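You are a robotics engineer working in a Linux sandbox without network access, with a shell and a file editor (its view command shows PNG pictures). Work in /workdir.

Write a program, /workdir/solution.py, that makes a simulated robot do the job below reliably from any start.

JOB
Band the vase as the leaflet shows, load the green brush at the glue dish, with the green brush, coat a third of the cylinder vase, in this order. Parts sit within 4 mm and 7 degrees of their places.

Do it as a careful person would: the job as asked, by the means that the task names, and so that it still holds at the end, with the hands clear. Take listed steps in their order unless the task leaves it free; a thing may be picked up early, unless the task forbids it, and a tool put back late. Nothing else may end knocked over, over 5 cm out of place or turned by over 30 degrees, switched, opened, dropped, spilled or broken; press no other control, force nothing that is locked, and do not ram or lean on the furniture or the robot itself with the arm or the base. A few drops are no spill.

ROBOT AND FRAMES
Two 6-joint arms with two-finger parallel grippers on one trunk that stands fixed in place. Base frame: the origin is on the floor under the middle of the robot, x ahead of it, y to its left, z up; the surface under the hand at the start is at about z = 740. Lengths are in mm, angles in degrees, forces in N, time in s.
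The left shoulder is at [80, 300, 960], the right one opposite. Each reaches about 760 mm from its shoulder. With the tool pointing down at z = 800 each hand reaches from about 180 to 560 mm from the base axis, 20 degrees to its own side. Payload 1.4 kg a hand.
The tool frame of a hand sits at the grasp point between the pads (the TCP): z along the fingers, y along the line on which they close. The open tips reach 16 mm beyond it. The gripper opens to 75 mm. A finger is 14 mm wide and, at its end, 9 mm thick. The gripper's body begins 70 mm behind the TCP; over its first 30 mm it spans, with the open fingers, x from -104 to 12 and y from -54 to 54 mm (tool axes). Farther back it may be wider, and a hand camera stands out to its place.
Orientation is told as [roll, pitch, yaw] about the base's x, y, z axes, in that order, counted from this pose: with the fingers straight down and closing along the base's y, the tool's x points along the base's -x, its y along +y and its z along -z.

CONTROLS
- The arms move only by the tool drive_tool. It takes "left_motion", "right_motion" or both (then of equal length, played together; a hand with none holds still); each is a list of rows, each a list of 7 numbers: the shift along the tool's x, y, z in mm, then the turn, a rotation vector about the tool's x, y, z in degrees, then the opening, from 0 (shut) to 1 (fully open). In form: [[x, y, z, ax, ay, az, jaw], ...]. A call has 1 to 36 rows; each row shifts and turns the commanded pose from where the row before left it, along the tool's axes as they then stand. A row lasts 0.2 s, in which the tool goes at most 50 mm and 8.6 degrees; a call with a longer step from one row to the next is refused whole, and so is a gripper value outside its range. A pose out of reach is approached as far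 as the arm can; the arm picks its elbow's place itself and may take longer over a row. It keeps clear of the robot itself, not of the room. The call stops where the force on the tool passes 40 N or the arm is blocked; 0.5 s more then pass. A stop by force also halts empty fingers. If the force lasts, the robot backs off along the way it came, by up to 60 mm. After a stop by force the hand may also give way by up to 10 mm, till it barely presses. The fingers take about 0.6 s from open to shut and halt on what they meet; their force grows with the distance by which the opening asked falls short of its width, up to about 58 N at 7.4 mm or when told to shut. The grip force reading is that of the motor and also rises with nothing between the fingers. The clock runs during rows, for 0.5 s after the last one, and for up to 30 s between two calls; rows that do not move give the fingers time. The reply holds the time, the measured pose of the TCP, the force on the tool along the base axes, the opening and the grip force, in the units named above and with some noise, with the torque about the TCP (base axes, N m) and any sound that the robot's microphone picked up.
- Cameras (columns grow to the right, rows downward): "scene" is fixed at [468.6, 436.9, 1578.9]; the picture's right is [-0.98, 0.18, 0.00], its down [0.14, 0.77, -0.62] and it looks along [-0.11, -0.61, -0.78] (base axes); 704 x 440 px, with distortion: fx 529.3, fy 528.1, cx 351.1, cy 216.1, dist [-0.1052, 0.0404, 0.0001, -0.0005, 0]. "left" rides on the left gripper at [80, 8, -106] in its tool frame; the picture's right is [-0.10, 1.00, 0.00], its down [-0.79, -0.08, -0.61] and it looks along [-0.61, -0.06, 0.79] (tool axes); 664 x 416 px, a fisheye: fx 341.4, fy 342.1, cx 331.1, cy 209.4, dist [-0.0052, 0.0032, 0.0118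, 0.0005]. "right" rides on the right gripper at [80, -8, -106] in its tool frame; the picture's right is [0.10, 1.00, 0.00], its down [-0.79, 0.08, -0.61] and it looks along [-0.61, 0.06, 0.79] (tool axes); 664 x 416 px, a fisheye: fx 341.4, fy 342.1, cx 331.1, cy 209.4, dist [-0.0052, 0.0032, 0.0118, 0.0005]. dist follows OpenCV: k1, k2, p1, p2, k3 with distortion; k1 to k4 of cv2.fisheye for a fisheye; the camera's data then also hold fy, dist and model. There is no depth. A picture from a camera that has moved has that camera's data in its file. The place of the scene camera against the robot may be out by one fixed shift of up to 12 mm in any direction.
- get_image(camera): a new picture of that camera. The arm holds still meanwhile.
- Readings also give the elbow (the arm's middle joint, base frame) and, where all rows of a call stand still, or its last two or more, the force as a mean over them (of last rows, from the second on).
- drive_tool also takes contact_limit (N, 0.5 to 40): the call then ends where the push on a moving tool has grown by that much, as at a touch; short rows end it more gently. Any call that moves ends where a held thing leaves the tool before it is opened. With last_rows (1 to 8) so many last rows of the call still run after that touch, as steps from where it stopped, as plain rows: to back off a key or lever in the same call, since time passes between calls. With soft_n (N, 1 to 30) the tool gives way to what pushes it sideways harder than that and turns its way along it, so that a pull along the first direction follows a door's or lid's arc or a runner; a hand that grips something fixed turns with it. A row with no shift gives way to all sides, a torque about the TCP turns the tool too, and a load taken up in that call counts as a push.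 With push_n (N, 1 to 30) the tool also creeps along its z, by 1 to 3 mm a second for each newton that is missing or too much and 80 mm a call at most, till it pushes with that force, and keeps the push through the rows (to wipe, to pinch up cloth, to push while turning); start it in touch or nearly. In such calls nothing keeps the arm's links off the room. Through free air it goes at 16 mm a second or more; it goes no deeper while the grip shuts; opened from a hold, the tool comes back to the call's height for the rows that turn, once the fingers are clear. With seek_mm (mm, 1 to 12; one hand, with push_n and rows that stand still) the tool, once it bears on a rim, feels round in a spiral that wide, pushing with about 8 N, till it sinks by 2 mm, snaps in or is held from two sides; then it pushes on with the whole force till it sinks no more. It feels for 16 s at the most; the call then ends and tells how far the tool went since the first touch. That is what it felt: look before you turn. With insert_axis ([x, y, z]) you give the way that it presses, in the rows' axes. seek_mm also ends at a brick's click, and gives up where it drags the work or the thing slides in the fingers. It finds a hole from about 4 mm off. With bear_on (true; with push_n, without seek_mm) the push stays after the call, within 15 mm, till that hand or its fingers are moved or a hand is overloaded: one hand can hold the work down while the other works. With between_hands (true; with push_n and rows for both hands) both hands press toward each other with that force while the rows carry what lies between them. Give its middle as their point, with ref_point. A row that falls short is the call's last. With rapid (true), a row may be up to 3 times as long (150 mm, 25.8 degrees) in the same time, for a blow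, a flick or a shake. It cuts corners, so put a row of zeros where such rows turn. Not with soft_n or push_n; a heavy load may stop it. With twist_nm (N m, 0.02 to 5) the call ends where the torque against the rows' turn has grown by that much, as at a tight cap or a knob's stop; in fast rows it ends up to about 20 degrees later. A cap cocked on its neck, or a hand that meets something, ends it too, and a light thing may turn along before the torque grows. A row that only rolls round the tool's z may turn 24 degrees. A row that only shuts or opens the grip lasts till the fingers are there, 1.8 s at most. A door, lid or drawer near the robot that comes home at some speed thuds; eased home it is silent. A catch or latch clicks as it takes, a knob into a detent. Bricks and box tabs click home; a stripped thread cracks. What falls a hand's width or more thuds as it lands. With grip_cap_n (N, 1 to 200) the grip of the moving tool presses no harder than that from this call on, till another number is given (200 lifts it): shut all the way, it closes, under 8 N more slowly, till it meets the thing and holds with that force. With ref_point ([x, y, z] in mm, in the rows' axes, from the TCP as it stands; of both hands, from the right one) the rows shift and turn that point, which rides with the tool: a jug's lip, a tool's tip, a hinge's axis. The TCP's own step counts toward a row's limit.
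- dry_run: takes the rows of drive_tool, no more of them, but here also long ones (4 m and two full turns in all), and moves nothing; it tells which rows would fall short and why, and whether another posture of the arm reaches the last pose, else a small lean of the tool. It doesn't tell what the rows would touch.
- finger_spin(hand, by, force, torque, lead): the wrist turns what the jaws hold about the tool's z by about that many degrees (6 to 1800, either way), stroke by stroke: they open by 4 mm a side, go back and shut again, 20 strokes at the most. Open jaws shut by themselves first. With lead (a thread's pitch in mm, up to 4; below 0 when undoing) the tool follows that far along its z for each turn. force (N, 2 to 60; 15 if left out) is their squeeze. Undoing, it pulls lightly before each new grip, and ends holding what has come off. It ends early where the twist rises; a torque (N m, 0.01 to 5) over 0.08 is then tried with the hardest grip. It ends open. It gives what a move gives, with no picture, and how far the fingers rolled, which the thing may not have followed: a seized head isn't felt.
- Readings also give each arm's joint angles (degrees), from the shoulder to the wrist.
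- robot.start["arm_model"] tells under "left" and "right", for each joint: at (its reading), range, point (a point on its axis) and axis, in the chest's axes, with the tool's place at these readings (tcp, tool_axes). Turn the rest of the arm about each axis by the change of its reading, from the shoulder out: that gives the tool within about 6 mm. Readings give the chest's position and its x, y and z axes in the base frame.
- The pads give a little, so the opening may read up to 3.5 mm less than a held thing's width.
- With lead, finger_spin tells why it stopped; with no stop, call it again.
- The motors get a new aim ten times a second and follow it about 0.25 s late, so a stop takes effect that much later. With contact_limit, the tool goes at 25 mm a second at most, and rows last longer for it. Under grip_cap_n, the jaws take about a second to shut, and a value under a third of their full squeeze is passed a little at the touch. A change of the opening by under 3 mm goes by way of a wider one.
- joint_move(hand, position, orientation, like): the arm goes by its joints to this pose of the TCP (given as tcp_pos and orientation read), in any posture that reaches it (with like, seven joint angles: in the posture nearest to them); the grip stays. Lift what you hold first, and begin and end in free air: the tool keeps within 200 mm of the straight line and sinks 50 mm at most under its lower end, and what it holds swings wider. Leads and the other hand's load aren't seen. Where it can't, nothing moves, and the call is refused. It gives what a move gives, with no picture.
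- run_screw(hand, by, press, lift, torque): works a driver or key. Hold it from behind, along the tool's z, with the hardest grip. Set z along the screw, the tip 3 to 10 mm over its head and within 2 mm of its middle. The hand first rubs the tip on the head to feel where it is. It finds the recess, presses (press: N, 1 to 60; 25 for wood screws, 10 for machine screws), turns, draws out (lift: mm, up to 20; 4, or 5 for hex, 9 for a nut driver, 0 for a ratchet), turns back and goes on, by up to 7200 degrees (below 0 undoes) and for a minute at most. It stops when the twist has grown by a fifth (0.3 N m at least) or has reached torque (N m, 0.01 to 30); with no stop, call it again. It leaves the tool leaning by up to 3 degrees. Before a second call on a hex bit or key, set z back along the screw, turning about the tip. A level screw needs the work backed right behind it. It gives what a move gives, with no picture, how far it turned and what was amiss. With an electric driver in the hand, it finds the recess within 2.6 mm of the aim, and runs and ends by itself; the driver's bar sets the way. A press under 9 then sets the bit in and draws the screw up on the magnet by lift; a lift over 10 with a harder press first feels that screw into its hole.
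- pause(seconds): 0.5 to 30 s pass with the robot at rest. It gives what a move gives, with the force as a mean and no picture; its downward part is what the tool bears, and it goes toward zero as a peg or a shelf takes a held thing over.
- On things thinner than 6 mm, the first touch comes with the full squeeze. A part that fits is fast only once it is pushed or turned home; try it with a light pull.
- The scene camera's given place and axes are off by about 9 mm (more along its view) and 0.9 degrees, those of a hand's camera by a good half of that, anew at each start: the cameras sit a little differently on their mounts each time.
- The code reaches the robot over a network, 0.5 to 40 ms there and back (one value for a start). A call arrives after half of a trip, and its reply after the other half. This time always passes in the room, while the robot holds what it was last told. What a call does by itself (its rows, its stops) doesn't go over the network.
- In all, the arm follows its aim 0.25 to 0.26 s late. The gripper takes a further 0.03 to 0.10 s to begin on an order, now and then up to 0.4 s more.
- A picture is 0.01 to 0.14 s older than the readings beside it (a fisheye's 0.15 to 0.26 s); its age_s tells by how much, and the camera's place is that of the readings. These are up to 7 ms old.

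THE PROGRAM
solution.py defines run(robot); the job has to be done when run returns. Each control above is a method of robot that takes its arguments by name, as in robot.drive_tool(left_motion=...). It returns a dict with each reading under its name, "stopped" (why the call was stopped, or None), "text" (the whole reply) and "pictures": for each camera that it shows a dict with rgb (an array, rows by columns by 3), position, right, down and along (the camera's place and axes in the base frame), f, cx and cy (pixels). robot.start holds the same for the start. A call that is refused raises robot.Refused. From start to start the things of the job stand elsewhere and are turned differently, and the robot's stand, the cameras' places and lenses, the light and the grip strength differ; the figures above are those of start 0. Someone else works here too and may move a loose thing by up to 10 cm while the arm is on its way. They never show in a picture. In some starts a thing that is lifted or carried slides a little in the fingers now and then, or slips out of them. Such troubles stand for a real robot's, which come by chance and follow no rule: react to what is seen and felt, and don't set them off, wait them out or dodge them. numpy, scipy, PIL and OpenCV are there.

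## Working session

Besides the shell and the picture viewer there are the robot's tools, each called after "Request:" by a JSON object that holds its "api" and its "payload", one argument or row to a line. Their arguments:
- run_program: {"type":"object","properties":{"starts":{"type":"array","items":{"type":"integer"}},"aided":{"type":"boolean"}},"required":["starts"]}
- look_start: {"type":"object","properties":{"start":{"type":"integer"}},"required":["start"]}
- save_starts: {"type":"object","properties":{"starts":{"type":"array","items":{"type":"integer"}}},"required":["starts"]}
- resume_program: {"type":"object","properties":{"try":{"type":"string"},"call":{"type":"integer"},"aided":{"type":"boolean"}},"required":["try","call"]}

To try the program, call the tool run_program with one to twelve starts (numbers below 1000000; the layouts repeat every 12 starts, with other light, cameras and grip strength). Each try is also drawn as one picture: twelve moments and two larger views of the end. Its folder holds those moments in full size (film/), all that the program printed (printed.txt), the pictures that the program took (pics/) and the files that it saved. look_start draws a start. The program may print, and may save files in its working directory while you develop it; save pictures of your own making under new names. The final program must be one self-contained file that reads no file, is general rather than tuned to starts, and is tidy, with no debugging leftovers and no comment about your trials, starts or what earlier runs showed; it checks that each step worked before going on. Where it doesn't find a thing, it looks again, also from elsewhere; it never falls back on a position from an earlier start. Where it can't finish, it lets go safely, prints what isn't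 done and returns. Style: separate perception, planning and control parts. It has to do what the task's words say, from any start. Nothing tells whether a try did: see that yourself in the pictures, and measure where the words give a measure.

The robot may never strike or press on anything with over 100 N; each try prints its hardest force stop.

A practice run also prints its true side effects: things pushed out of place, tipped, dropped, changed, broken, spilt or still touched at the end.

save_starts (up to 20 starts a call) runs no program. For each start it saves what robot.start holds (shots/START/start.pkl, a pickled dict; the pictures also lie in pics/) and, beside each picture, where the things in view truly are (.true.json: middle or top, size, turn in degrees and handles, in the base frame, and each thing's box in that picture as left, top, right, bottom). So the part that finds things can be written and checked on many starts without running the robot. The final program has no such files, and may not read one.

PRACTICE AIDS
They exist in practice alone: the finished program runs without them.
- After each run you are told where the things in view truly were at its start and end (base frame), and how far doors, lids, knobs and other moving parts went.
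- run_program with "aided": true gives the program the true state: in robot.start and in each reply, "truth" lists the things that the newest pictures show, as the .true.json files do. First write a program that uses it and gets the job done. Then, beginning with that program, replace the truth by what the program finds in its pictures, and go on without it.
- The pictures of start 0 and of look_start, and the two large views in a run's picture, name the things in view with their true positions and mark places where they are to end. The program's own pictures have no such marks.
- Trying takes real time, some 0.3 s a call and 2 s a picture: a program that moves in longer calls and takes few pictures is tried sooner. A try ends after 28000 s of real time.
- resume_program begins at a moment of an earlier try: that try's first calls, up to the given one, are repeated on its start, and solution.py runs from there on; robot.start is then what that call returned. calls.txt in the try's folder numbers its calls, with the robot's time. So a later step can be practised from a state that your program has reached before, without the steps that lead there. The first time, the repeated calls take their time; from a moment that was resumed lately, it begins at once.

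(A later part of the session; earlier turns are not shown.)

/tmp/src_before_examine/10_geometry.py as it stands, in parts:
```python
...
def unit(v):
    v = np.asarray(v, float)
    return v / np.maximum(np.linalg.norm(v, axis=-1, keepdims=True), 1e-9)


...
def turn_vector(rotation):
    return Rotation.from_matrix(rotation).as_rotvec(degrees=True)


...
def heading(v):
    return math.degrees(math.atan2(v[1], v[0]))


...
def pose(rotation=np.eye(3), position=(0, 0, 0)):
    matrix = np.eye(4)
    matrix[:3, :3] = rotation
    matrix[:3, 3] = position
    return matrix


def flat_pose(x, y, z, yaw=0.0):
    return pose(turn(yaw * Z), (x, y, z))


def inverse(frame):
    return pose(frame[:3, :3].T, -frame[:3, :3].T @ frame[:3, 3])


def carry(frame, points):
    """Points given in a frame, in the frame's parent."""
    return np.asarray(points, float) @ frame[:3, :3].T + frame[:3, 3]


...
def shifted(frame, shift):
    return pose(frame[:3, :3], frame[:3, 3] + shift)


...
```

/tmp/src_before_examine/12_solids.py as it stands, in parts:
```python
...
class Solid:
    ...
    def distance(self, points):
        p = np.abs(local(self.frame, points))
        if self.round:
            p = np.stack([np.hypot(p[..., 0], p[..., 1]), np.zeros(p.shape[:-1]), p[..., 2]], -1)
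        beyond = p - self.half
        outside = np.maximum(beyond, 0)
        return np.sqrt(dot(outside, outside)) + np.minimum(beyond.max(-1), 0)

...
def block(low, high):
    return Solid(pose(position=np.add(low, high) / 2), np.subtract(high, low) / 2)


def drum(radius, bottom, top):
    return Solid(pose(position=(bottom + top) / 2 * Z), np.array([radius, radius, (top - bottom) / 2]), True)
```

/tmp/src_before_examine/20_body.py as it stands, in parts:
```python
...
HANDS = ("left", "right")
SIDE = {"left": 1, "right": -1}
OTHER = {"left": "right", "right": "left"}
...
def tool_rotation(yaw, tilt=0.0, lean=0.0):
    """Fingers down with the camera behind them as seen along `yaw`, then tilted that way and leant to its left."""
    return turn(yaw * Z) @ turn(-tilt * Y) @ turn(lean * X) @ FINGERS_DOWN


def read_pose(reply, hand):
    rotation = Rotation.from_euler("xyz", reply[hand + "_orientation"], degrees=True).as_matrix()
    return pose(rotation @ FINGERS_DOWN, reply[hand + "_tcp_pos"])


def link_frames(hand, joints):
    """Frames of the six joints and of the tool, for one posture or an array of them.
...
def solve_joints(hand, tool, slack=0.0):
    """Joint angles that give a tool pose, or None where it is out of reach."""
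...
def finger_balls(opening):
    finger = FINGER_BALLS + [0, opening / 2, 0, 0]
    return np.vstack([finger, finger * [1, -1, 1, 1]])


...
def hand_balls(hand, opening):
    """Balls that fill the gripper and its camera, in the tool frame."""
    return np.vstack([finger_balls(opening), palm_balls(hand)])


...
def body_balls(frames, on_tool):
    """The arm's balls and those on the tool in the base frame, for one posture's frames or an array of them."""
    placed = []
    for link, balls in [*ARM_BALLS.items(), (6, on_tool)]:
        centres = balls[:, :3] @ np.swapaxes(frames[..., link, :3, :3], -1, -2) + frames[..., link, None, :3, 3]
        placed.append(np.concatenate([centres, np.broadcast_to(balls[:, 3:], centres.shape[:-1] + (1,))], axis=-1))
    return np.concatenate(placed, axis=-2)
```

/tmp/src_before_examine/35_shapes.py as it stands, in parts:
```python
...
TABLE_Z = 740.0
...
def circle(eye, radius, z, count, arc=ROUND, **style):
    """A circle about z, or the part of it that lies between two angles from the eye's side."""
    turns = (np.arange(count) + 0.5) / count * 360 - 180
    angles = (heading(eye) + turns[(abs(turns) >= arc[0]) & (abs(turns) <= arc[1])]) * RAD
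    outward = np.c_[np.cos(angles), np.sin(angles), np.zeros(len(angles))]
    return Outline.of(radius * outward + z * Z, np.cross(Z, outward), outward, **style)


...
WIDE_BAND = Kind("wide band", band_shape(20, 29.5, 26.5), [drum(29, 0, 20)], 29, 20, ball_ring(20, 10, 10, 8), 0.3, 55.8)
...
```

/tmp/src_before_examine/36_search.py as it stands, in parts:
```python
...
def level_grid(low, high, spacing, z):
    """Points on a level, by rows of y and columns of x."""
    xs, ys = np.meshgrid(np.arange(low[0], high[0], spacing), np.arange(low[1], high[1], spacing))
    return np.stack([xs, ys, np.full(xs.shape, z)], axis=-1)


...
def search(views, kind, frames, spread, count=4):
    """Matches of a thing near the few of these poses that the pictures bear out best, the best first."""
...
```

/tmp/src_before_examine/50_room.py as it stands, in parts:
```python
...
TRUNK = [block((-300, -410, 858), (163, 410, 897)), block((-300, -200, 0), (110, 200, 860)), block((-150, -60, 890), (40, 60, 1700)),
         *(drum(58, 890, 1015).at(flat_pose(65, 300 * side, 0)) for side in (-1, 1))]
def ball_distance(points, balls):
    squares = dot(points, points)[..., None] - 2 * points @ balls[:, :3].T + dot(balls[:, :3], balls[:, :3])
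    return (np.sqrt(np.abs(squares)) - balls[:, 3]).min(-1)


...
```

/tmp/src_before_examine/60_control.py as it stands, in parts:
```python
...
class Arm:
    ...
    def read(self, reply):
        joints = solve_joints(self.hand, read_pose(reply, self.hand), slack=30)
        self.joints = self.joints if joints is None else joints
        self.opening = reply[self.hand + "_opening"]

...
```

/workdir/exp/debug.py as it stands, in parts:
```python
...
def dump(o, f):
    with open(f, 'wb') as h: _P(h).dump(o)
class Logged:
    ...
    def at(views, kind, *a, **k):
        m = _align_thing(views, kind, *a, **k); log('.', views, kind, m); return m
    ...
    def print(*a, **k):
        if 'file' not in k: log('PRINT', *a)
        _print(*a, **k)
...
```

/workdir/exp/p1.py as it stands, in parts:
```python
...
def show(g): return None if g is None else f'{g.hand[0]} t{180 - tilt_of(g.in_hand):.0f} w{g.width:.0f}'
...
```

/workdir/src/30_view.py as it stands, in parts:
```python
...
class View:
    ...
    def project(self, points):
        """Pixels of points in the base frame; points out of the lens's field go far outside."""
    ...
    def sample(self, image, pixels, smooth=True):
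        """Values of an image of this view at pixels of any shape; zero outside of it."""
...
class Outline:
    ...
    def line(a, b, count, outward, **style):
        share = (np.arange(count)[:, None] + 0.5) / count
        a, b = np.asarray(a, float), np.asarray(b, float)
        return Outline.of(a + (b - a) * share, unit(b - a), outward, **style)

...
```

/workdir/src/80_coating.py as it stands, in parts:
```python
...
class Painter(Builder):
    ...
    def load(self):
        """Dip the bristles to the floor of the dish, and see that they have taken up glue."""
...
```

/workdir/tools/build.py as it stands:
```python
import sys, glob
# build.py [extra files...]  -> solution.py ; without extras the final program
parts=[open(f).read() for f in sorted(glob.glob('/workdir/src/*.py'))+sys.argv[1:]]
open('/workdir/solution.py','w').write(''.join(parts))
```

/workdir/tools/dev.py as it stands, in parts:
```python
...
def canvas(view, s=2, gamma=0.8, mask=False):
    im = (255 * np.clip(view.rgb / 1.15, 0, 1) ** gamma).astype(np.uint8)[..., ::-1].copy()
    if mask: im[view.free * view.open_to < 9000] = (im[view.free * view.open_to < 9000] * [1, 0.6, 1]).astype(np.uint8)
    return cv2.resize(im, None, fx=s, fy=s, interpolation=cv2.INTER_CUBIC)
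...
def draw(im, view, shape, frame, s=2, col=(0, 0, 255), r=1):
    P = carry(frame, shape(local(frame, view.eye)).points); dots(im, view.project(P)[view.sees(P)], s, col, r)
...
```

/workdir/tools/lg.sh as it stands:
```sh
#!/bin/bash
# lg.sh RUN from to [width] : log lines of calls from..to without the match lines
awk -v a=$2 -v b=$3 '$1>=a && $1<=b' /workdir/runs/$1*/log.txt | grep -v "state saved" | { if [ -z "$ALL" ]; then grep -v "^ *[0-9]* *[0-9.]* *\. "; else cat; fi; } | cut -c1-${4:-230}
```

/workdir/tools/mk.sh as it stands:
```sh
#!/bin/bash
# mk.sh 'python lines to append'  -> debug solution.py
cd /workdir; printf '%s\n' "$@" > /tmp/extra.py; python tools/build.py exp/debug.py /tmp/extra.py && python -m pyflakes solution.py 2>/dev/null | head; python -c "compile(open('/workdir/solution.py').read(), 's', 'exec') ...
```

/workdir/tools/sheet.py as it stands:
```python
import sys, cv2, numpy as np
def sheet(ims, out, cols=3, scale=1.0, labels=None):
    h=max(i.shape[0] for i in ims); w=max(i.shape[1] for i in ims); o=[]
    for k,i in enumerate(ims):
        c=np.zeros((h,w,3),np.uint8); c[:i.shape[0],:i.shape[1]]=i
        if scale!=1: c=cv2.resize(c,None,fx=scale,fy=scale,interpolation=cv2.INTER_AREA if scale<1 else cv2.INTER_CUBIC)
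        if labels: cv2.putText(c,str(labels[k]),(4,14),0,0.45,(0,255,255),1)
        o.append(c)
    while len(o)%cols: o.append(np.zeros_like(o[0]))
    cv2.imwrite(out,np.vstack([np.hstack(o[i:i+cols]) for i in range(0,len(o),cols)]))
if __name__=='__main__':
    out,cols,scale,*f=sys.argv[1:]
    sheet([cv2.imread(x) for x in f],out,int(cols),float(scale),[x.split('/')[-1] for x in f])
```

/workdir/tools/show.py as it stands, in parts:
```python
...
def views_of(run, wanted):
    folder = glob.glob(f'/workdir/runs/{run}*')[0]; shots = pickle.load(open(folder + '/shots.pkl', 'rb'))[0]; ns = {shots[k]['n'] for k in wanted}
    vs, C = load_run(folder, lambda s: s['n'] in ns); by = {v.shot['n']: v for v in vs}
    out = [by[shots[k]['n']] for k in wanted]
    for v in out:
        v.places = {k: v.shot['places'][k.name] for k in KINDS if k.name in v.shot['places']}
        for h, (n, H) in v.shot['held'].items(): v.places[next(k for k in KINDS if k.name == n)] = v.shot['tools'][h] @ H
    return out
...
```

View /tmp/a.png

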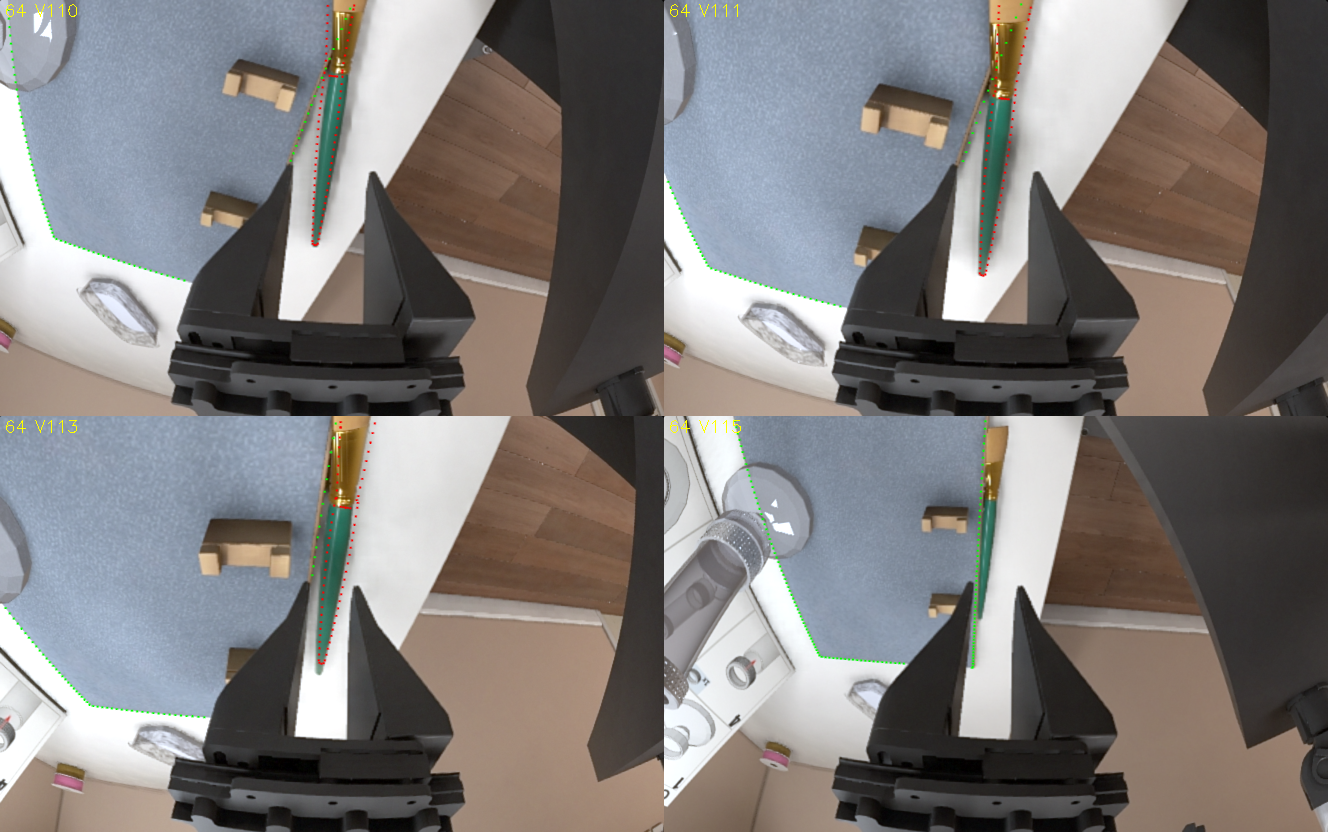

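```bash
cd /workdir; cat > /tmp/v.py <<'EOF'
import sys; sys.argv=['x']; __name__='m'
exec(open('/workdir/tools/show.py').read())
tiles=[]
for k in range(60,72):
    v=views_of(f'033_start{k}',[5])[0]
    if v.cam!='scene': print(k,v.cam)
    g=level_grid((0,-600),(1000,600),3.2,TABLE_Z); im=(255*np.clip(v.sample(v.rgb,v.project(g))/1.15,0,1)**.8).astype(np.uint8)[...,::-1].copy()
    B=v.shot['board']; px=lambda p:((np.asarray(p)[...,:2]-(0,-600))/3.2)
    for y in (-180,):
        a,b=px(carry(B,[(-700,y,0),(700,y,0)])).astype(int); cv2.line(im,tuple(a.tolist()),tuple(b.tolist()),(0,0,255),1)
    for p in ((300,73),(345,24),(275,320),(275,-320)): cv2.circle(im,tuple(px(p).astype(int).tolist()),3,(0,255,0),-1)
    im=np.ascontiguousarray(im.transpose(1,0,2)[::-1,::-1]); cv2.putText(im,f'{k} {B[0,3]:.0f},{B[1,3]:.0f} {heading(B[:3,0]):.0f}',(4,16),0,0.5,(0,255,255),1); tiles.append(im)
cv2.imwrite('/tmp/a.png',np.vstack([np.hstack(tiles[k:k+4]) for k in range(0,12,4)]))
EOF
python /tmp/v.py
```

```text
(no output)
```

View /tmp/a.png

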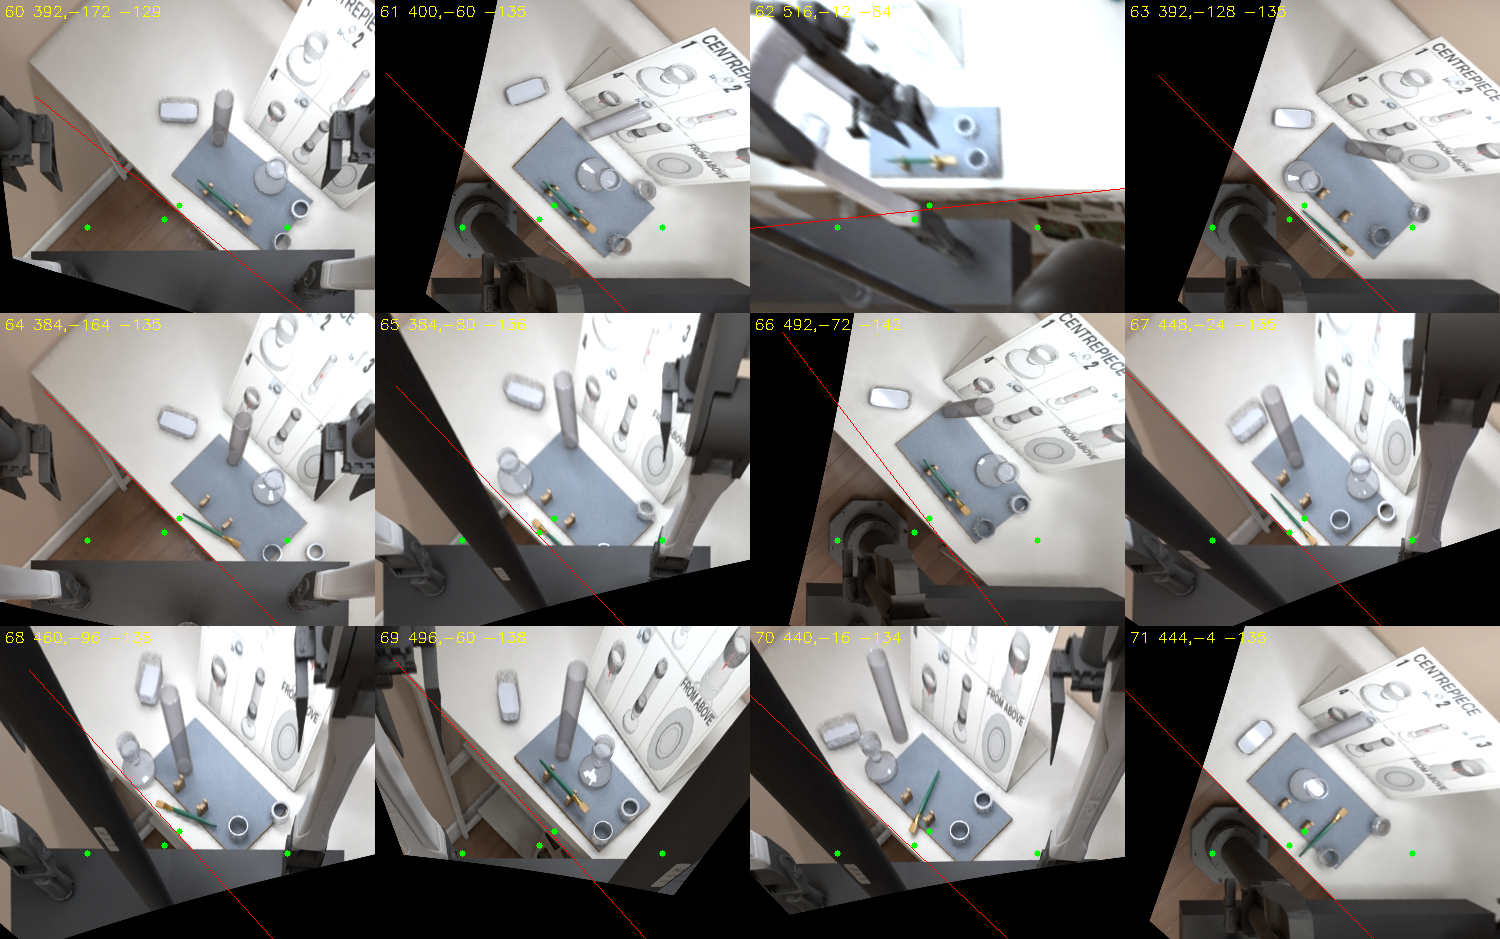

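```bash
cd /workdir; cat > /tmp/x2.py <<'EOF'
def run(robot):
    rng = np.random.default_rng(1); out = []
    start = {h: read_pose(robot.start, h) for h in HANDS}
    def row(a, b, jaw):
        s = inverse(a) @ b; return [*s[:3, 3].tolist(), *turn_vector(s[:3, :3]).tolist(), jaw]
    def balls(h, T, jaw):
        q = solve_joints(h, T); return None if q is None else body_balls(link_frames(h, q), hand_balls(h, 75 * jaw))
    def rand(h, lo, hi):
        s = SIDE[h]; x, y, z = rng.uniform(lo, hi)
        return pose(tool_rotation(-s * rng.uniform(-130, 130), rng.uniform(-15, 90), rng.uniform(-30, 30)), (x, y * s, z))
    def trunk_gap(b): return min((s.distance(b[11:, :3]) - b[11:, 3]).min() for s in TRUNK)
    def gap(a, b): return (ball_distance(a[:, :3], b) - a[:, 3]).min()
    def path(h, T, way):
        P = [T]
        for k in range(35):
            if solve_joints(h, shifted(P[-1], 5 * way)) is None: break
            P.append(shifted(P[-1], 5 * way))
        return P
    n = 0
    while n < 170:
        h = 'right' if n % 3 else 'left'; jaw = float(rng.choice([1, 0.4])); T = rand(h, (230, -50, 755), (400, 420, 900)); b = balls(h, T, jaw)
        if b is None or not 45 < trunk_gap(b) < 90: continue
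        P = path(h, T, unit(np.array([-1, 0, 0]) + rng.normal(0, 0.5, 3)))
        if trunk_gap(balls(h, P[-1], jaw)) > -5: continue
        rows = [row(a, b, jaw) for a, b in zip([start[h]] + P, P)]; n += 1
        try: out.append(dict(kind='body', hand=h, jaw=jaw, P=P, text=robot.dry_run(**{h + '_motion': rows})['text']))
        except robot.Refused as e: print(e)
    n = 0
    while n < 260:
        h = 'right' if n % 2 else 'left'; o = OTHER[h]; jaw = float(rng.choice([1, 0.3]))
        T, U = rand(h, (300, -50, 800), (600, 250, 1050)), rand(o, (300, -100, 800), (600, 200, 1050)); a, b = balls(h, T, jaw), balls(o, U, jaw)
        if a is None or b is None or not 60 < gap(a, b) < 110 or min(trunk_gap(a), trunk_gap(b)) < 60: continue
        P = path(h, T, unit(unit(U[:3, 3] - T[:3, 3]) + rng.normal(0, 0.35, 3)))
        if gap(balls(h, P[-1], jaw), b) > -8: continue
        rows = [row(a, b, jaw) for a, b in zip([start[h]] + P, P)]; n += 1
        other = [row(start[o], U, jaw)] + [[0, 0, 0, 0, 0, 0, jaw]] * (len(rows) - 1)
        try: out.append(dict(kind='arm', hand=h, jaw=jaw, P=P, U=U, text=robot.dry_run(**{h + '_motion': rows, o + '_motion': other})['text']))
        except robot.Refused as e: print(e)
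    pickle.dump(out, open('probes.pkl', 'wb'))
EOF
tools/mk.sh "$(cat /tmp/x2.py)"
```

```text
(no output)
```

Request:
{"api": "run_program", "payload": {
  "starts": [0],
  "aided": true
}}

```text
start 0: the program ran to its end; ended at 36 s after 430 calls; force stops 0; side effects: none; picture: runs/035_start0/film.png
truly, at the start (base frame, mm): glass pedestal middle [410.0, -245.0, 780.0], turned 48.0 degrees; cylinder vase middle [534.0, -84.0, 820.0], turned -95.0 degrees; wide rhinestone band middle [208.0, -277.0, 757.0], turned -142.0 degrees; lipped rhinestone band middle [310.0, -334.0, 756.0], turned -101.0 degrees; green brush middle [331.0, -97.0, 771.0], turned -130.0 degrees; glue dish middle [621.0, 40.0, 753.0], turned -3.0 degrees; vase leaflet middle [526.0, -386.0, 873.0], turned -132.0 degrees; vase project board middle [385.0, -158.0, 756.0], turned -130.0 degrees
truly, at the end (base frame, mm): glass pedestal middle [410.0, -245.0, 780.0], turned 48.0 degrees; cylinder vase middle [534.0, -84.0, 820.0], turned -95.0 degrees; wide rhinestone band middle [208.0, -277.0, 757.0], turned -142.0 degrees; lipped rhinestone band middle [310.0, -334.0, 756.0], turned -101.0 degrees; green brush middle [331.0, -97.0, 771.0], turned -130.0 degrees; glue dish middle [621.0, 40.0, 753.0], turned -3.0 degrees; vase leaflet middle [526.0, -386.0, 873.0], turned -132.0 degrees; vase project board middle [385.0, -158.0, 756.0], turned -130.0 degrees
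```

```bash
cd /workdir; cat > /tmp/p.py <<'EOF'
exec(open('/workdir/tools/dev.py').read()); import re, collections
out=pickle.load(open('/workdir/runs/035_start0/probes.pkl','rb'))
print(out[0]['text'][:600]); print(out[200]['text'][:600])
print(collections.Counter(tuple(sorted(set(re.findall(r'would meet [a-z\' ]+|out of reach|limit', o['text'])))) for o in out))
EOF
python /tmp/p.py
```

```text
left hand would fall short: row 16, 17, 18, 19, 20, 21, 22 (row 16: the arm would meet the robot's body; short by 4.0 mm and 0.0 degrees; no clear posture reaches the last pose from here)
left hand would fall short: row 29, 30, 31, 32, 33, 34, 35, 36 (row 29: the arm would meet the other arm; short by 7.0 mm and 0.0 degrees; another posture of the arm reaches the last pose)
Counter({('would meet the other arm',): 211, ("would meet the robot's body",): 155, (): 64})
```

```bash
cd /workdir; cat > /tmp/p.py <<'EOF'
exec(open('/workdir/tools/dev.py').read()); import re, collections
out=pickle.load(open('/workdir/runs/035_start0/probes.pkl','rb'))
names=['upper']*5+['fore']*6+['wrist']*2+['finger']*len(finger_balls(0))+['plate']*16+['housing']*3+['cam']*5
def balls(h,T,jaw): return body_balls(link_frames(h,solve_joints(h,T)),hand_balls(h,75*jaw))
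res=collections.defaultdict(list); free=collections.defaultdict(list)
for o in out:
    m=re.search(r'row (\d+): the arm would meet (the robot|the other)[^;]*; short by ([\d.]+)',o['text']); h=o['hand']
    if m and int(m[1])==1: continue
    if m:
        k=int(m[1])-1; way=unit(o['P'][1][:3,3]-o['P'][0][:3,3]); T=shifted(o['P'][k],-way*min(float(m[3]),10))
    else: T=o['P'][-1]
    b=balls(h,T,o['jaw'])
    if o['kind']=='body':
        G=np.array([s.distance(b[11:,:3])-b[11:,3] for s in TRUNK]); i,j=np.unravel_index(G.argmin(),G.shape); key=('body',int(i),names[11+j]); g=G.min()
        if m and g>8: print(h,key,round(g),b[11+j].round(),T[:3,3].round())
    else:
        c=balls(OTHER[h],o['U'],o['jaw']); G=np.linalg.norm(b[:,None,:3]-c[None,:,:3],axis=-1)-b[:,None,3]-c[None,:,3]; i,j=np.unravel_index(G.argmin(),G.shape); key=('arm',*sorted((names[i],names[j]))); g=G.min()
    (res if m else free)[key].append(g)
for k in sorted(res): print(k,len(res[k]),np.percentile(res[k],[0,25,50,75,100]).round(), 'free',len(free[k]),np.round(sorted(free[k])[:4]))
EOF
python /tmp/p.py
```

```text
left ('body', 0, 'plate') 12 [188. 235. 845.  16.] [233. 193. 778.]
right ('body', 0, 'plate') 26 [ 205. -294.  884.   16.] [ 214. -311.  796.]
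left ('body', 0, 'plate') 14 [193.  35. 854.  16.] [225. -33. 804.]
right ('body', 0, 'plate') 18 [197. -21. 880.  16.] [218.  -4. 793.]
right ('body', 0, 'finger') 25 [191.   8. 853.   4.] [207.   1. 852.]
left ('body', 0, 'plate') 21 [200. 306. 852.  16.] [233. 263. 773.]
right ('body', 3, 'plate') 11 [ 150. -304.  977.   16.] [ 211. -293.  910.]
left ('body', 0, 'plate') 23 [202. 156. 889.  16.] [214.  86. 833.]
right ('body', 0, 'plate') 18 [ 194. -197.  842.   16.] [ 225. -176.  760.]
left ('body', 0, 'cam') 11 [194.  40. 880.  20.] [209. 151. 794.]
right ('body', 0, 'plate') 21 [ 200. -124.  890.   16.] [213. -50. 787.]
right ('body', 0, 'finger') 16 [191. -11. 884.  12.] [211.  20. 813.]
right ('body', 0, 'finger') 28 [ 199. -146.  913.   12.] [ 213. -136.  862.]
right ('body', 0, 'finger') 9 [184. -54. 895.  12.] [195. -12. 863.]
right ('body', 0, 'housing') 30 [ 223. -177.  920.   34.] [ 314. -209.  778.]
right ('body', 0, 'cam') 19 [ 202. -138.  886.   20.] [ 212. -273.  845.]
right ('body', 0, 'finger') 23 [ 198. -391.  903.   12.] [ 213. -361.  844.]
left ('body', 0, 'plate') 37 [213. 286. 841.  16.] [259. 255. 769.]
right ('body', 0, 'cam') 18 [ 186. -187.  828.   20.] [ 298. -269.  856.]
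left ('body', 0, 'finger') 14 [186. 242. 908.  12.] [211. 241. 861.]
right ('body', 0, 'plate') 20 [ 199. -113.  874.   16.] [215. -68. 797.]
right ('body', 0, 'cam') 21 [ 184. -142.  823.   20.] [273. -64. 747.]
right ('body', 0, 'housing') 22 [ 186. -117.  948.   34.] [305. -50. 844.]
right ('body', 0, 'finger') 16 [ 184. -263.  857.    5.] [ 213. -265.  818.]
left ('body', 0, 'housing') 11 [207.  78. 908.  34.] [245.  67. 767.]
left ('body', 0, 'cam') 35 [185. 241. 807.  20.] [323. 263. 787.]
right ('body', 0, 'plate') 18 [ 197. -234.  884.   16.] [ 211. -266.  800.]
right ('body', 0, 'cam') 26 [184. -83. 817.  20.] [281.  10. 774.]
right ('body', 0, 'housing') 13 [ 208. -207.  846.   34.] [ 306. -322.  763.]
right ('body', 0, 'plate') 17 [196.  17. 886.  16.] [237. -52. 786.]
right ('body', 0, 'plate') 24 [203. -49. 860.  16.] [213.  34. 813.]
left ('body', 0, 'cam') 23 [186. 204. 822.  20.] [313. 263. 829.]
right ('body', 0, 'plate') 14 [ 193. -252.  864.   16.] [ 235. -269.  744.]
left ('body', 0, 'cam') 24 [186. 128. 821.  20.] [280. 231. 803.]
right ('body', 0, 'finger') 27 [202. -15. 884.  12.] [207. -30. 832.]
right ('body', 0, 'cam') 30 [185.  11. 813.  20.] [318. -36. 820.]
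left ('body', 0, 'finger') 8 [174. -60. 854.   4.] [209. -47. 841.]
right ('body', 0, 'cam') 14 [ 189. -161.  837.   20.] [278. -57. 871.]
right ('body', 0, 'finger') 9 [184. -48. 890.  12.] [214. -39. 830.]
right ('body', 0, 'plate') 11 [187. -86. 845.  16.] [ 267. -136.  759.]
left ('body', 0, 'finger') 9 [184. 149. 894.  12.] [215. 160. 821.]
right ('body', 0, 'finger') 24 [ 199. -298.  896.   12.] [ 214. -249.  851.]
right ('body', 0, 'finger') 10 [ 186. -339.  883.   13.] [ 218. -305.  787.]
left ('body', 0, 'finger') 32 [207.   1. 882.  12.] [212.  10. 830.]
right ('body', 0, 'plate') 8 [ 187. -143.  865.   16.] [ 235. -105.  797.]
right ('body', 3, 'cam') 9 [ 145. -265.  934.   20.] [ 285. -273.  926.]
right ('body', 0, 'finger') 15 [ 185. -183.  914.   13.] [ 227. -196.  826.]
right ('body', 0, 'cam') 21 [ 186. -376.  824.   20.] [ 304. -323.  770.]
right ('body', 0, 'finger') 13 [ 189. -359.  864.   13.] [ 227. -302.  782.]
right ('body', 0, 'cam') 9 [ 188. -393.  843.   20.] [ 301. -322.  890.]
right ('body', 0, 'finger') 10 [185. -91. 876.  12.] [213. -81. 803.]
right ('body', 0, 'finger') 21 [ 187. -215.  850.    4.] [ 201. -204.  848.]
right ('body', 0, 'plate') 12 [ 191. -252.  879.   16.] [ 241. -327.  788.]
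('arm', 'cam', 'finger') 7 [-21.  -8.  -0.   8.  25.] free 3 [-27. -15. -10.]
('arm', 'cam', 'housing') 7 [-26. -14.  -9.  -3.   3.] free 0 []
('arm', 'cam', 'plate') 6 [-26. -17.  -1.   2.  14.] free 4 [-24. -18. -18.  -8.]
('arm', 'cam', 'wrist') 9 [-5. -1.  1.  6. 13.] free 0 []
('arm', 'finger', 'finger') 10 [-21. -17. -15. -11.   4.] free 13 [-23. -21. -18. -17.]
('arm', 'finger', 'fore') 1 [44. 44. 44. 44. 44.] free 0 []
('arm', 'finger', 'housing') 7 [-19.   0.  22.  33.  39.] free 0 []
('arm', 'finger', 'plate') 43 [-25. -15.  -7.   5.  40.] free 17 [-22. -18. -18. -17.]
('arm', 'finger', 'wrist') 24 [ 2. 11. 15. 21. 41.] free 0 []
('arm', 'fore', 'plate') 6 [18. 26. 34. 35. 35.] free 0 []
('arm', 'fore', 'wrist') 7 [ 6.  9. 10. 18. 31.] free 0 []
('arm', 'housing', 'plate') 4 [-38.  -9.   9.  19.  26.] free 0 []
('arm', 'housing', 'wrist') 4 [21. 23. 24. 26. 29.] free 0 []
('arm', 'plate', 'plate') 35 [-25. -20. -14.  -5.  21.] free 12 [-21. -19. -18. -18.]
('arm', 'plate', 'wrist') 34 [-4.  6. 12. 20. 37.] free 0 []
('arm', 'wrist', 'wrist') 7 [ 7. 10. 11. 14. 19.] free 0 []
('body', 0, 'cam') 41 [-39. -22.  -9.  11.  35.] free 10 [-36. -32. -27. -26.]
('body', 0, 'finger') 52 [-23.  -9.   1.  10.  32.] free 3 [-15. -14.  -8.]
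('body', 0, 'housing') 12 [ 0.  6.  7. 11. 30.] free 0 []
('body', 0, 'plate') 30 [-11.   3.  12.  18.  37.] free 0 []
('body', 2, 'cam') 1 [-58. -58. -58. -58. -58.] free 1 [-38.]
('body', 3, 'cam') 11 [-23.  -5.  -0.   0.   9.] free 0 []
('body', 3, 'finger') 2 [-6. -3. -1.  2.  5.] free 0 []
('body', 3, 'plate') 3 [-2.  2.  7.  9. 11.] free 0 []
('body', 4, 'cam') 3 [-14.  -7.  -0.   1.   3.] free 0 []
```

```bash
cd /workdir; cat > /tmp/p2.py <<'EOF'
exec(open('/workdir/tools/dev.py').read()); import re, collections
from scipy.optimize import least_squares
out=pickle.load(open('/workdir/runs/035_start0/probes.pkl','rb'))
D={'body':[], 'arm':[]}
for o in out:
    m=re.search(r'row (\d+): the arm would meet (the robot|the other)[^;]*; short by ([\d.]+)',o['text']); h=o['hand']
    if m and int(m[1])==1: continue
    if m and (m[2]=='the robot')!=(o['kind']=='body'): continue
    if m: k=int(m[1])-1; way=unit(o['P'][1][:3,3]-o['P'][0][:3,3]); Ts=[(shifted(o['P'][k],-way*2.5),1)]+[(P,0) for P in o['P'][:max(k-1,0):4]]
    else: Ts=[(P,0) for P in o['P'][::-4]]
    for T,hit in Ts:
        F=link_frames(h,solve_joints(h,T)); G=link_frames(OTHER[h],solve_joints(OTHER[h],o['U'])) if 'U' in o else F
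        D[o['kind']].append((F,G,hit,o['jaw'],SIDE[h]))
D={k:[np.array(x) for x in zip(*v)] for k,v in D.items()}
def caps(F,p):
    """spheres: N x M x 4"""
    out=[]
    for link,(x0,z0,x1,z1,r),n in zip(LINKS,p.reshape(-1,5),COUNTS):
        c=np.linspace((x0,0,z0,1),(x1,0,z1,1),n); out.append(np.concatenate([np.einsum('nab,mb->nma',F[:,link,:3],c),np.full((len(F),n,1),r)],-1))
    return np.concatenate(out,1)
def gaps(p):
    box,q=p[:7],p[7:]; F,G,hit,_,_=D['body']; b=caps(F,q)[:,COUNTS[0]:]
    S=[block((-300,-410,box[1]),(box[0],410,box[2])),block((-300,-200,0),(box[3],200,860))]+[drum(box[4],890,box[5]).at(flat_pose(box[6],300*s,0)) for s in (-1,1)]
    g1=np.min([(s.distance(b[...,:3])-b[...,3]).min(1) for s in S],0)
    F,G,hit2,_,_=D['arm']; a,b=caps(F,q),caps(G,q)
    g2=(np.linalg.norm(a[:,:,None,:3]-b[:,None,:,:3],axis=-1)-a[:,:,None,3]-b[:,None,:,3]).min((1,2))
    return np.r_[g1,g2],np.r_[hit,hit2]
def res(p):
    g,hit=gaps(p); return np.r_[np.where(hit,g,np.minimum(g,0)),(p-p0)*0.02]
LINKS=[2,3,6,6,6]; COUNTS=[6,2,4,3,3]
best=None
for seed in range(5):
    rng=np.random.default_rng(seed)
    p0=np.array([163,858,897,110,58,1015,65, -55,30,-60,245,48, -35,35,-40,74,48, -44,-166,-44,-90,48, -30,-70,-5,-20,22, 20,-110,75,-110,18.]); st=p0+rng.normal(0,8*(seed>0),len(p0))
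    r=least_squares(res,st,loss='soft_l1',f_scale=3,max_nfev=40,diff_step=None); g,hit=gaps(r.x); n1=len(D['body'][0])
    print(round(r.cost),r.x[:7].round(),r.x[7:].reshape(-1,5).round().tolist(),'body',np.percentile(g[:n1][hit[:n1]>0],[0,5,50,95,100]).round(),'arm',np.percentile(g[n1:][hit[n1:]>0],[0,5,50,95,100]).round(),flush=True)
EOF
time python /tmp/p2.py
```

```text
10622 [201. 856. 870. 110. 133. 982.  10.] [[-109.0, 25.0, -42.0, 272.0, 51.0], [-41.0, -78.0, -62.0, 95.0, 43.0], [-46.0, -83.0, -46.0, -83.0, 40.0], [17.0, -184.0, -17.0, -13.0, 12.0], [48.0, -146.0, 79.0, -103.0, -2.0]] body [-20. -12.   1.  15.  44.] arm [-40. -19.   3.  36.  50.]
11024 [197. 879. 886. 101. 162. 980. -26.] [[-120.0, 105.0, -44.0, 279.0, 55.0], [-71.0, 21.0, -63.0, 99.0, 36.0], [-48.0, -91.0, -48.0, -91.0, 45.0], [-64.0, -80.0, -21.0, -43.0, 24.0], [39.0, -157.0, 84.0, -106.0, 0.0]] body [-21. -11.   1.  16.  46.] arm [-40. -19.   4.  36.  54.]
10974 [ 196.  773.  877.   92.  149. 1005.   -2.] [[-83.0, 136.0, -52.0, 285.0, 60.0], [-62.0, 60.0, -50.0, 104.0, 40.0], [-46.0, -82.0, -43.0, -81.0, 42.0], [-12.0, -120.0, -16.0, -18.0, 14.0], [80.0, -113.0, 25.0, -121.0, -8.0]] body [-19. -14.   1.  12.  41.] arm [-44. -19.   3.  39.  45.]
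11302 [ 196.  733.  841.  106.  156. 1005.  -24.] [[3.0, -73.0, -71.0, 294.0, 58.0], [-12.0, 44.0, -37.0, 66.0, 59.0], [-62.0, -138.0, -55.0, -108.0, 50.0], [21.0, -115.0, -5.0, 16.0, 9.0], [90.0, -40.0, 122.0, -114.0, -28.0]] body [-32. -17.   1.  21.  33.] arm [-37. -17.   3.  39.  54.]
11037 [ 191.  779.  884.  115.  117. 1003.   28.] [[-107.0, 33.0, -54.0, 285.0, 60.0], [-63.0, 52.0, -55.0, 100.0, 39.0], [-45.0, -87.0, -42.0, -86.0, 45.0], [-47.0, -79.0, -21.0, -42.0, 25.0], [-7.0, -91.0, 77.0, -121.0, -6.0]] body [-19. -13.   1.  13.  46.] arm [-42. -18.   4.  37.  49.]
real	8m36.219s
user	7m23.281s
sys	1m4.945s
```

```bash
cd /workdir; tools/lg.sh 033_start60 41 52 190; tools/lg.sh 033_start65 222 236 190;  cat > /tmp/v.py <<'EOF'
import sys; sys.argv=['x']; __name__='m'
exec(open('/workdir/tools/show.py').read())
tiles=[]
for run,cs in (('033_start60',(42,60)),('033_start65',(226,236))):
    shots=pickle.load(open(f'/workdir/runs/{run}/shots.pkl','rb'))[0]; ks=[k for k,s in enumerate(shots) if cs[0]<=s['n']<=cs[1] and s['cam']=='right'][:3]
    for v,k in zip(views_of(run,ks),ks):
        im=canvas(v,1); 
        if WIDE_BAND in v.places: draw(im,v,WIDE_BAND.shape,v.places[WIDE_BAND],1,(0,0,255),0.6)
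        cv2.putText(im,f'{run[-2:]} V{k}',(100,16),0,0.55,(0,255,255),1); tiles.append(im[:,90:-90])
        print(k,[ (t['name'],t['centre'],t['yaw'],t['tilt']) for t in v.truths.values() if 'board' in t['name'] or 'wide' in t['name']], v.shot['board'][:3,3], heading(v.shot['board'][:3,0]))
tiles+=[tiles[0]*0]*(6-len(tiles))
cv2.imwrite('/tmp/a.png',np.vstack([np.hstack(tiles[:3]),np.hstack(tiles[3:])]))
EOF
python /tmp/v.py
```

```text
  41   99.7  go right <275.0,-320.0,985.0 t0.0 y180> = None err [ 1.01 -0.26  1.97 -0.29  0.02  0.31] q [ -4.  -3. 107.  77.  89.  -7.]
  41   99.7  plan_grasp = None cpu2.4
  41   99.7  > move wide band
  41   99.7   plan_grasp = Grasp(right tilt25 [ 4.03  0.   17.22] off60 open75) cpu5.0
  41   99.7   plan_grasp = Grasp(right tilt20 [-10.84  27.    18.79] off60 open30) cpu5.2
  41   99.7   > take wide band Grasp(right tilt20 [-10.84  27.    18.79] off60 open30)
  41   99.7    > close_on wide band Grasp(right tilt20 [-10.84  27.    18.79] off60 open30)
  42  113.7     grip Arm 30.00 = None 30.50
  43  116.9     go right <232.5,-292.9,828.5 t6.1 y-121> = None err [-1.16 -0.64  1.08  0.04  0.25 -0.08] q [ 18.  -1. 145.  40.  94. -44.]
  44  116.9     look right V17
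  44  116.9     confirm (V17) wide band None = True <213.6,-277.5,748.0 t15.9 y-1>
  45  119.0     slide right <230.6,-295.4,802.1 t5.7 y-121> 60 = None err [-0.15 -0.63  0.55  0.02 -0.   -0.08] q [ 17.   3. 149.  30.  94. -44.]
  46  119.0     look right V18
  46  119.0     confirm (V18) wide band None = True <213.9,-277.6,748.3 t16.4 y-1>
  47  121.5     slide right <230.9,-298.6,770.0 t6.4 y-121> 40.00 = None err [-2.37 -0.96  0.14 -0.13  0.25  0.28] q [ 17.  10. 153.  18.  95. -44.]
  48  122.8     slide right <230.9,-298.6,770.0 t6.4 y-121> 20.00 = None err [ 2.45  0.79  0.22  0.1  -0.53  0.12] q [ 17.  10. 153.  17.  95. -44.]
  49  124.0     grip Arm 0 = None 7.70
  49  124.0 PRINT Setback in 'seat the wide band': the fingers have not closed on the wide band.
  49  124.0 > recover
  51  125.9  > back_out left
  52  128.0  grip Arm 30.00 = None 30.30
  52  128.0  > back_out right
 222  353.8   grip Arm 75.00 = None 75.10
 222  353.8  > withdraw right 85
 224  356.6    (board not matched)
 224  356.6  look right V91
 226  359.5  look left V92
 226  359.5  check_seat (V91 V92) vase = True <453.9,-80.7,797.6 t0.4 y-0>
 226  359.5 > seat wide band
 227  364.1  go left <275.0,320.0,985.0 t0.0 y180> = None err [ 1.26  0.14 -0.92 -0.41 -0.18  0.03] q [  5.  -3. 107.  75.  91.   2.]
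 228  368.8  go right <275.0,-320.0,985.0 t0.0 y180> = None err [ 5.27 -3.7  -1.85 -0.77 -0.3   0.65] q [ -4.  -1. 106.  76.  91.  -7.]
 228  368.8  plan_grasp = None cpu7.0
 228  368.8  > move wide band
 228  368.8   plan_grasp = Grasp(left tilt35 [ 6.9   0.   15.56] off60 open75) cpu6.3
 228  368.8   plan_grasp = Grasp(right tilt20 [-10.84  27.    18.79] off60 open30) cpu11.6
 228  368.8   > take wide band Grasp(right tilt20 [-10.84  27.    18.79] off60 open30)
 228  368.8    > close_on wide band Grasp(right tilt20 [-10.84  27.    18.79] off60 open30)
 229  395.0     grip Arm 30.00 = None 30.20
 230  398.3     go right <231.5,-148.4,826.5 t19.8 y-120> = None err [-3.98 -1.8  -3.45  0.04  0.6   0.34] q [ 47.  30. 112.  58.  95. -15.]
 231  398.3     look right V93
 231  398.3     confirm (V93) wide band None = True <200.1,-148.7,748.1 t0.1 y-0>
 232  400.1     slide right <227.2,-155.6,800.5 t20.1 y-120> 60 = None err [-3.5  -2.71 -0.56 -0.41  0.54  0.26] q [ 47.  33. 115.  53.  95. -15.]
 233  400.1     look right V94
 233  400.1     confirm (V94) wide band None = True <200.2,-148.9,748.1 t0.2 y-0>
 234  402.3     slide right <221.7,-165.5,769.5 t20.1 y-120> 40.00 = None err [-1.42 -0.45  0.17 -0.02  0.22  0.11] q [ 46.  36. 119.  46.  95. -15.]
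 235  403.4     grip Arm 0 = None 10.40
 235  403.4 PRINT Setback in 'seat the wide band': the fingers have not closed on the wide band.
 235  403.4 > recover
17 [('wide rhinestone band', [208.0, -277.0, 757.0], -142.0, 15), ('vase project board', [385.0, -158.0, 756.0], -130.0, 0)] [ 389.18 -160.69  748.  ] -129.60006849348434
18 [('wide rhinestone band', [208.0, -277.0, 757.0], -142.0, 15), ('vase project board', [385.0, -158.0, 756.0], -130.0, 0)] [ 389.18 -160.69  748.  ] -129.59993963289773
20 [('wide rhinestone band', [216.0, -273.0, 758.0], -144.0, 0), ('vase project board', [385.0, -158.0, 756.0], -130.0, 0)] [ 389.18 -160.69  748.  ] -129.59979104793837
93 [('wide rhinestone band', [202.0, -148.0, 758.0], 99.0, 0), ('vase project board', [377.0, -83.0, 756.0], -135.0, 0)] [374.84 -84.6  748.  ] -134.74274062935797
94 [('wide rhinestone band', [202.0, -148.0, 758.0], 99.0, 0), ('vase project board', [377.0, -83.0, 756.0], -135.0, 0)] [374.84 -84.6  748.  ] -134.7428911609497
```

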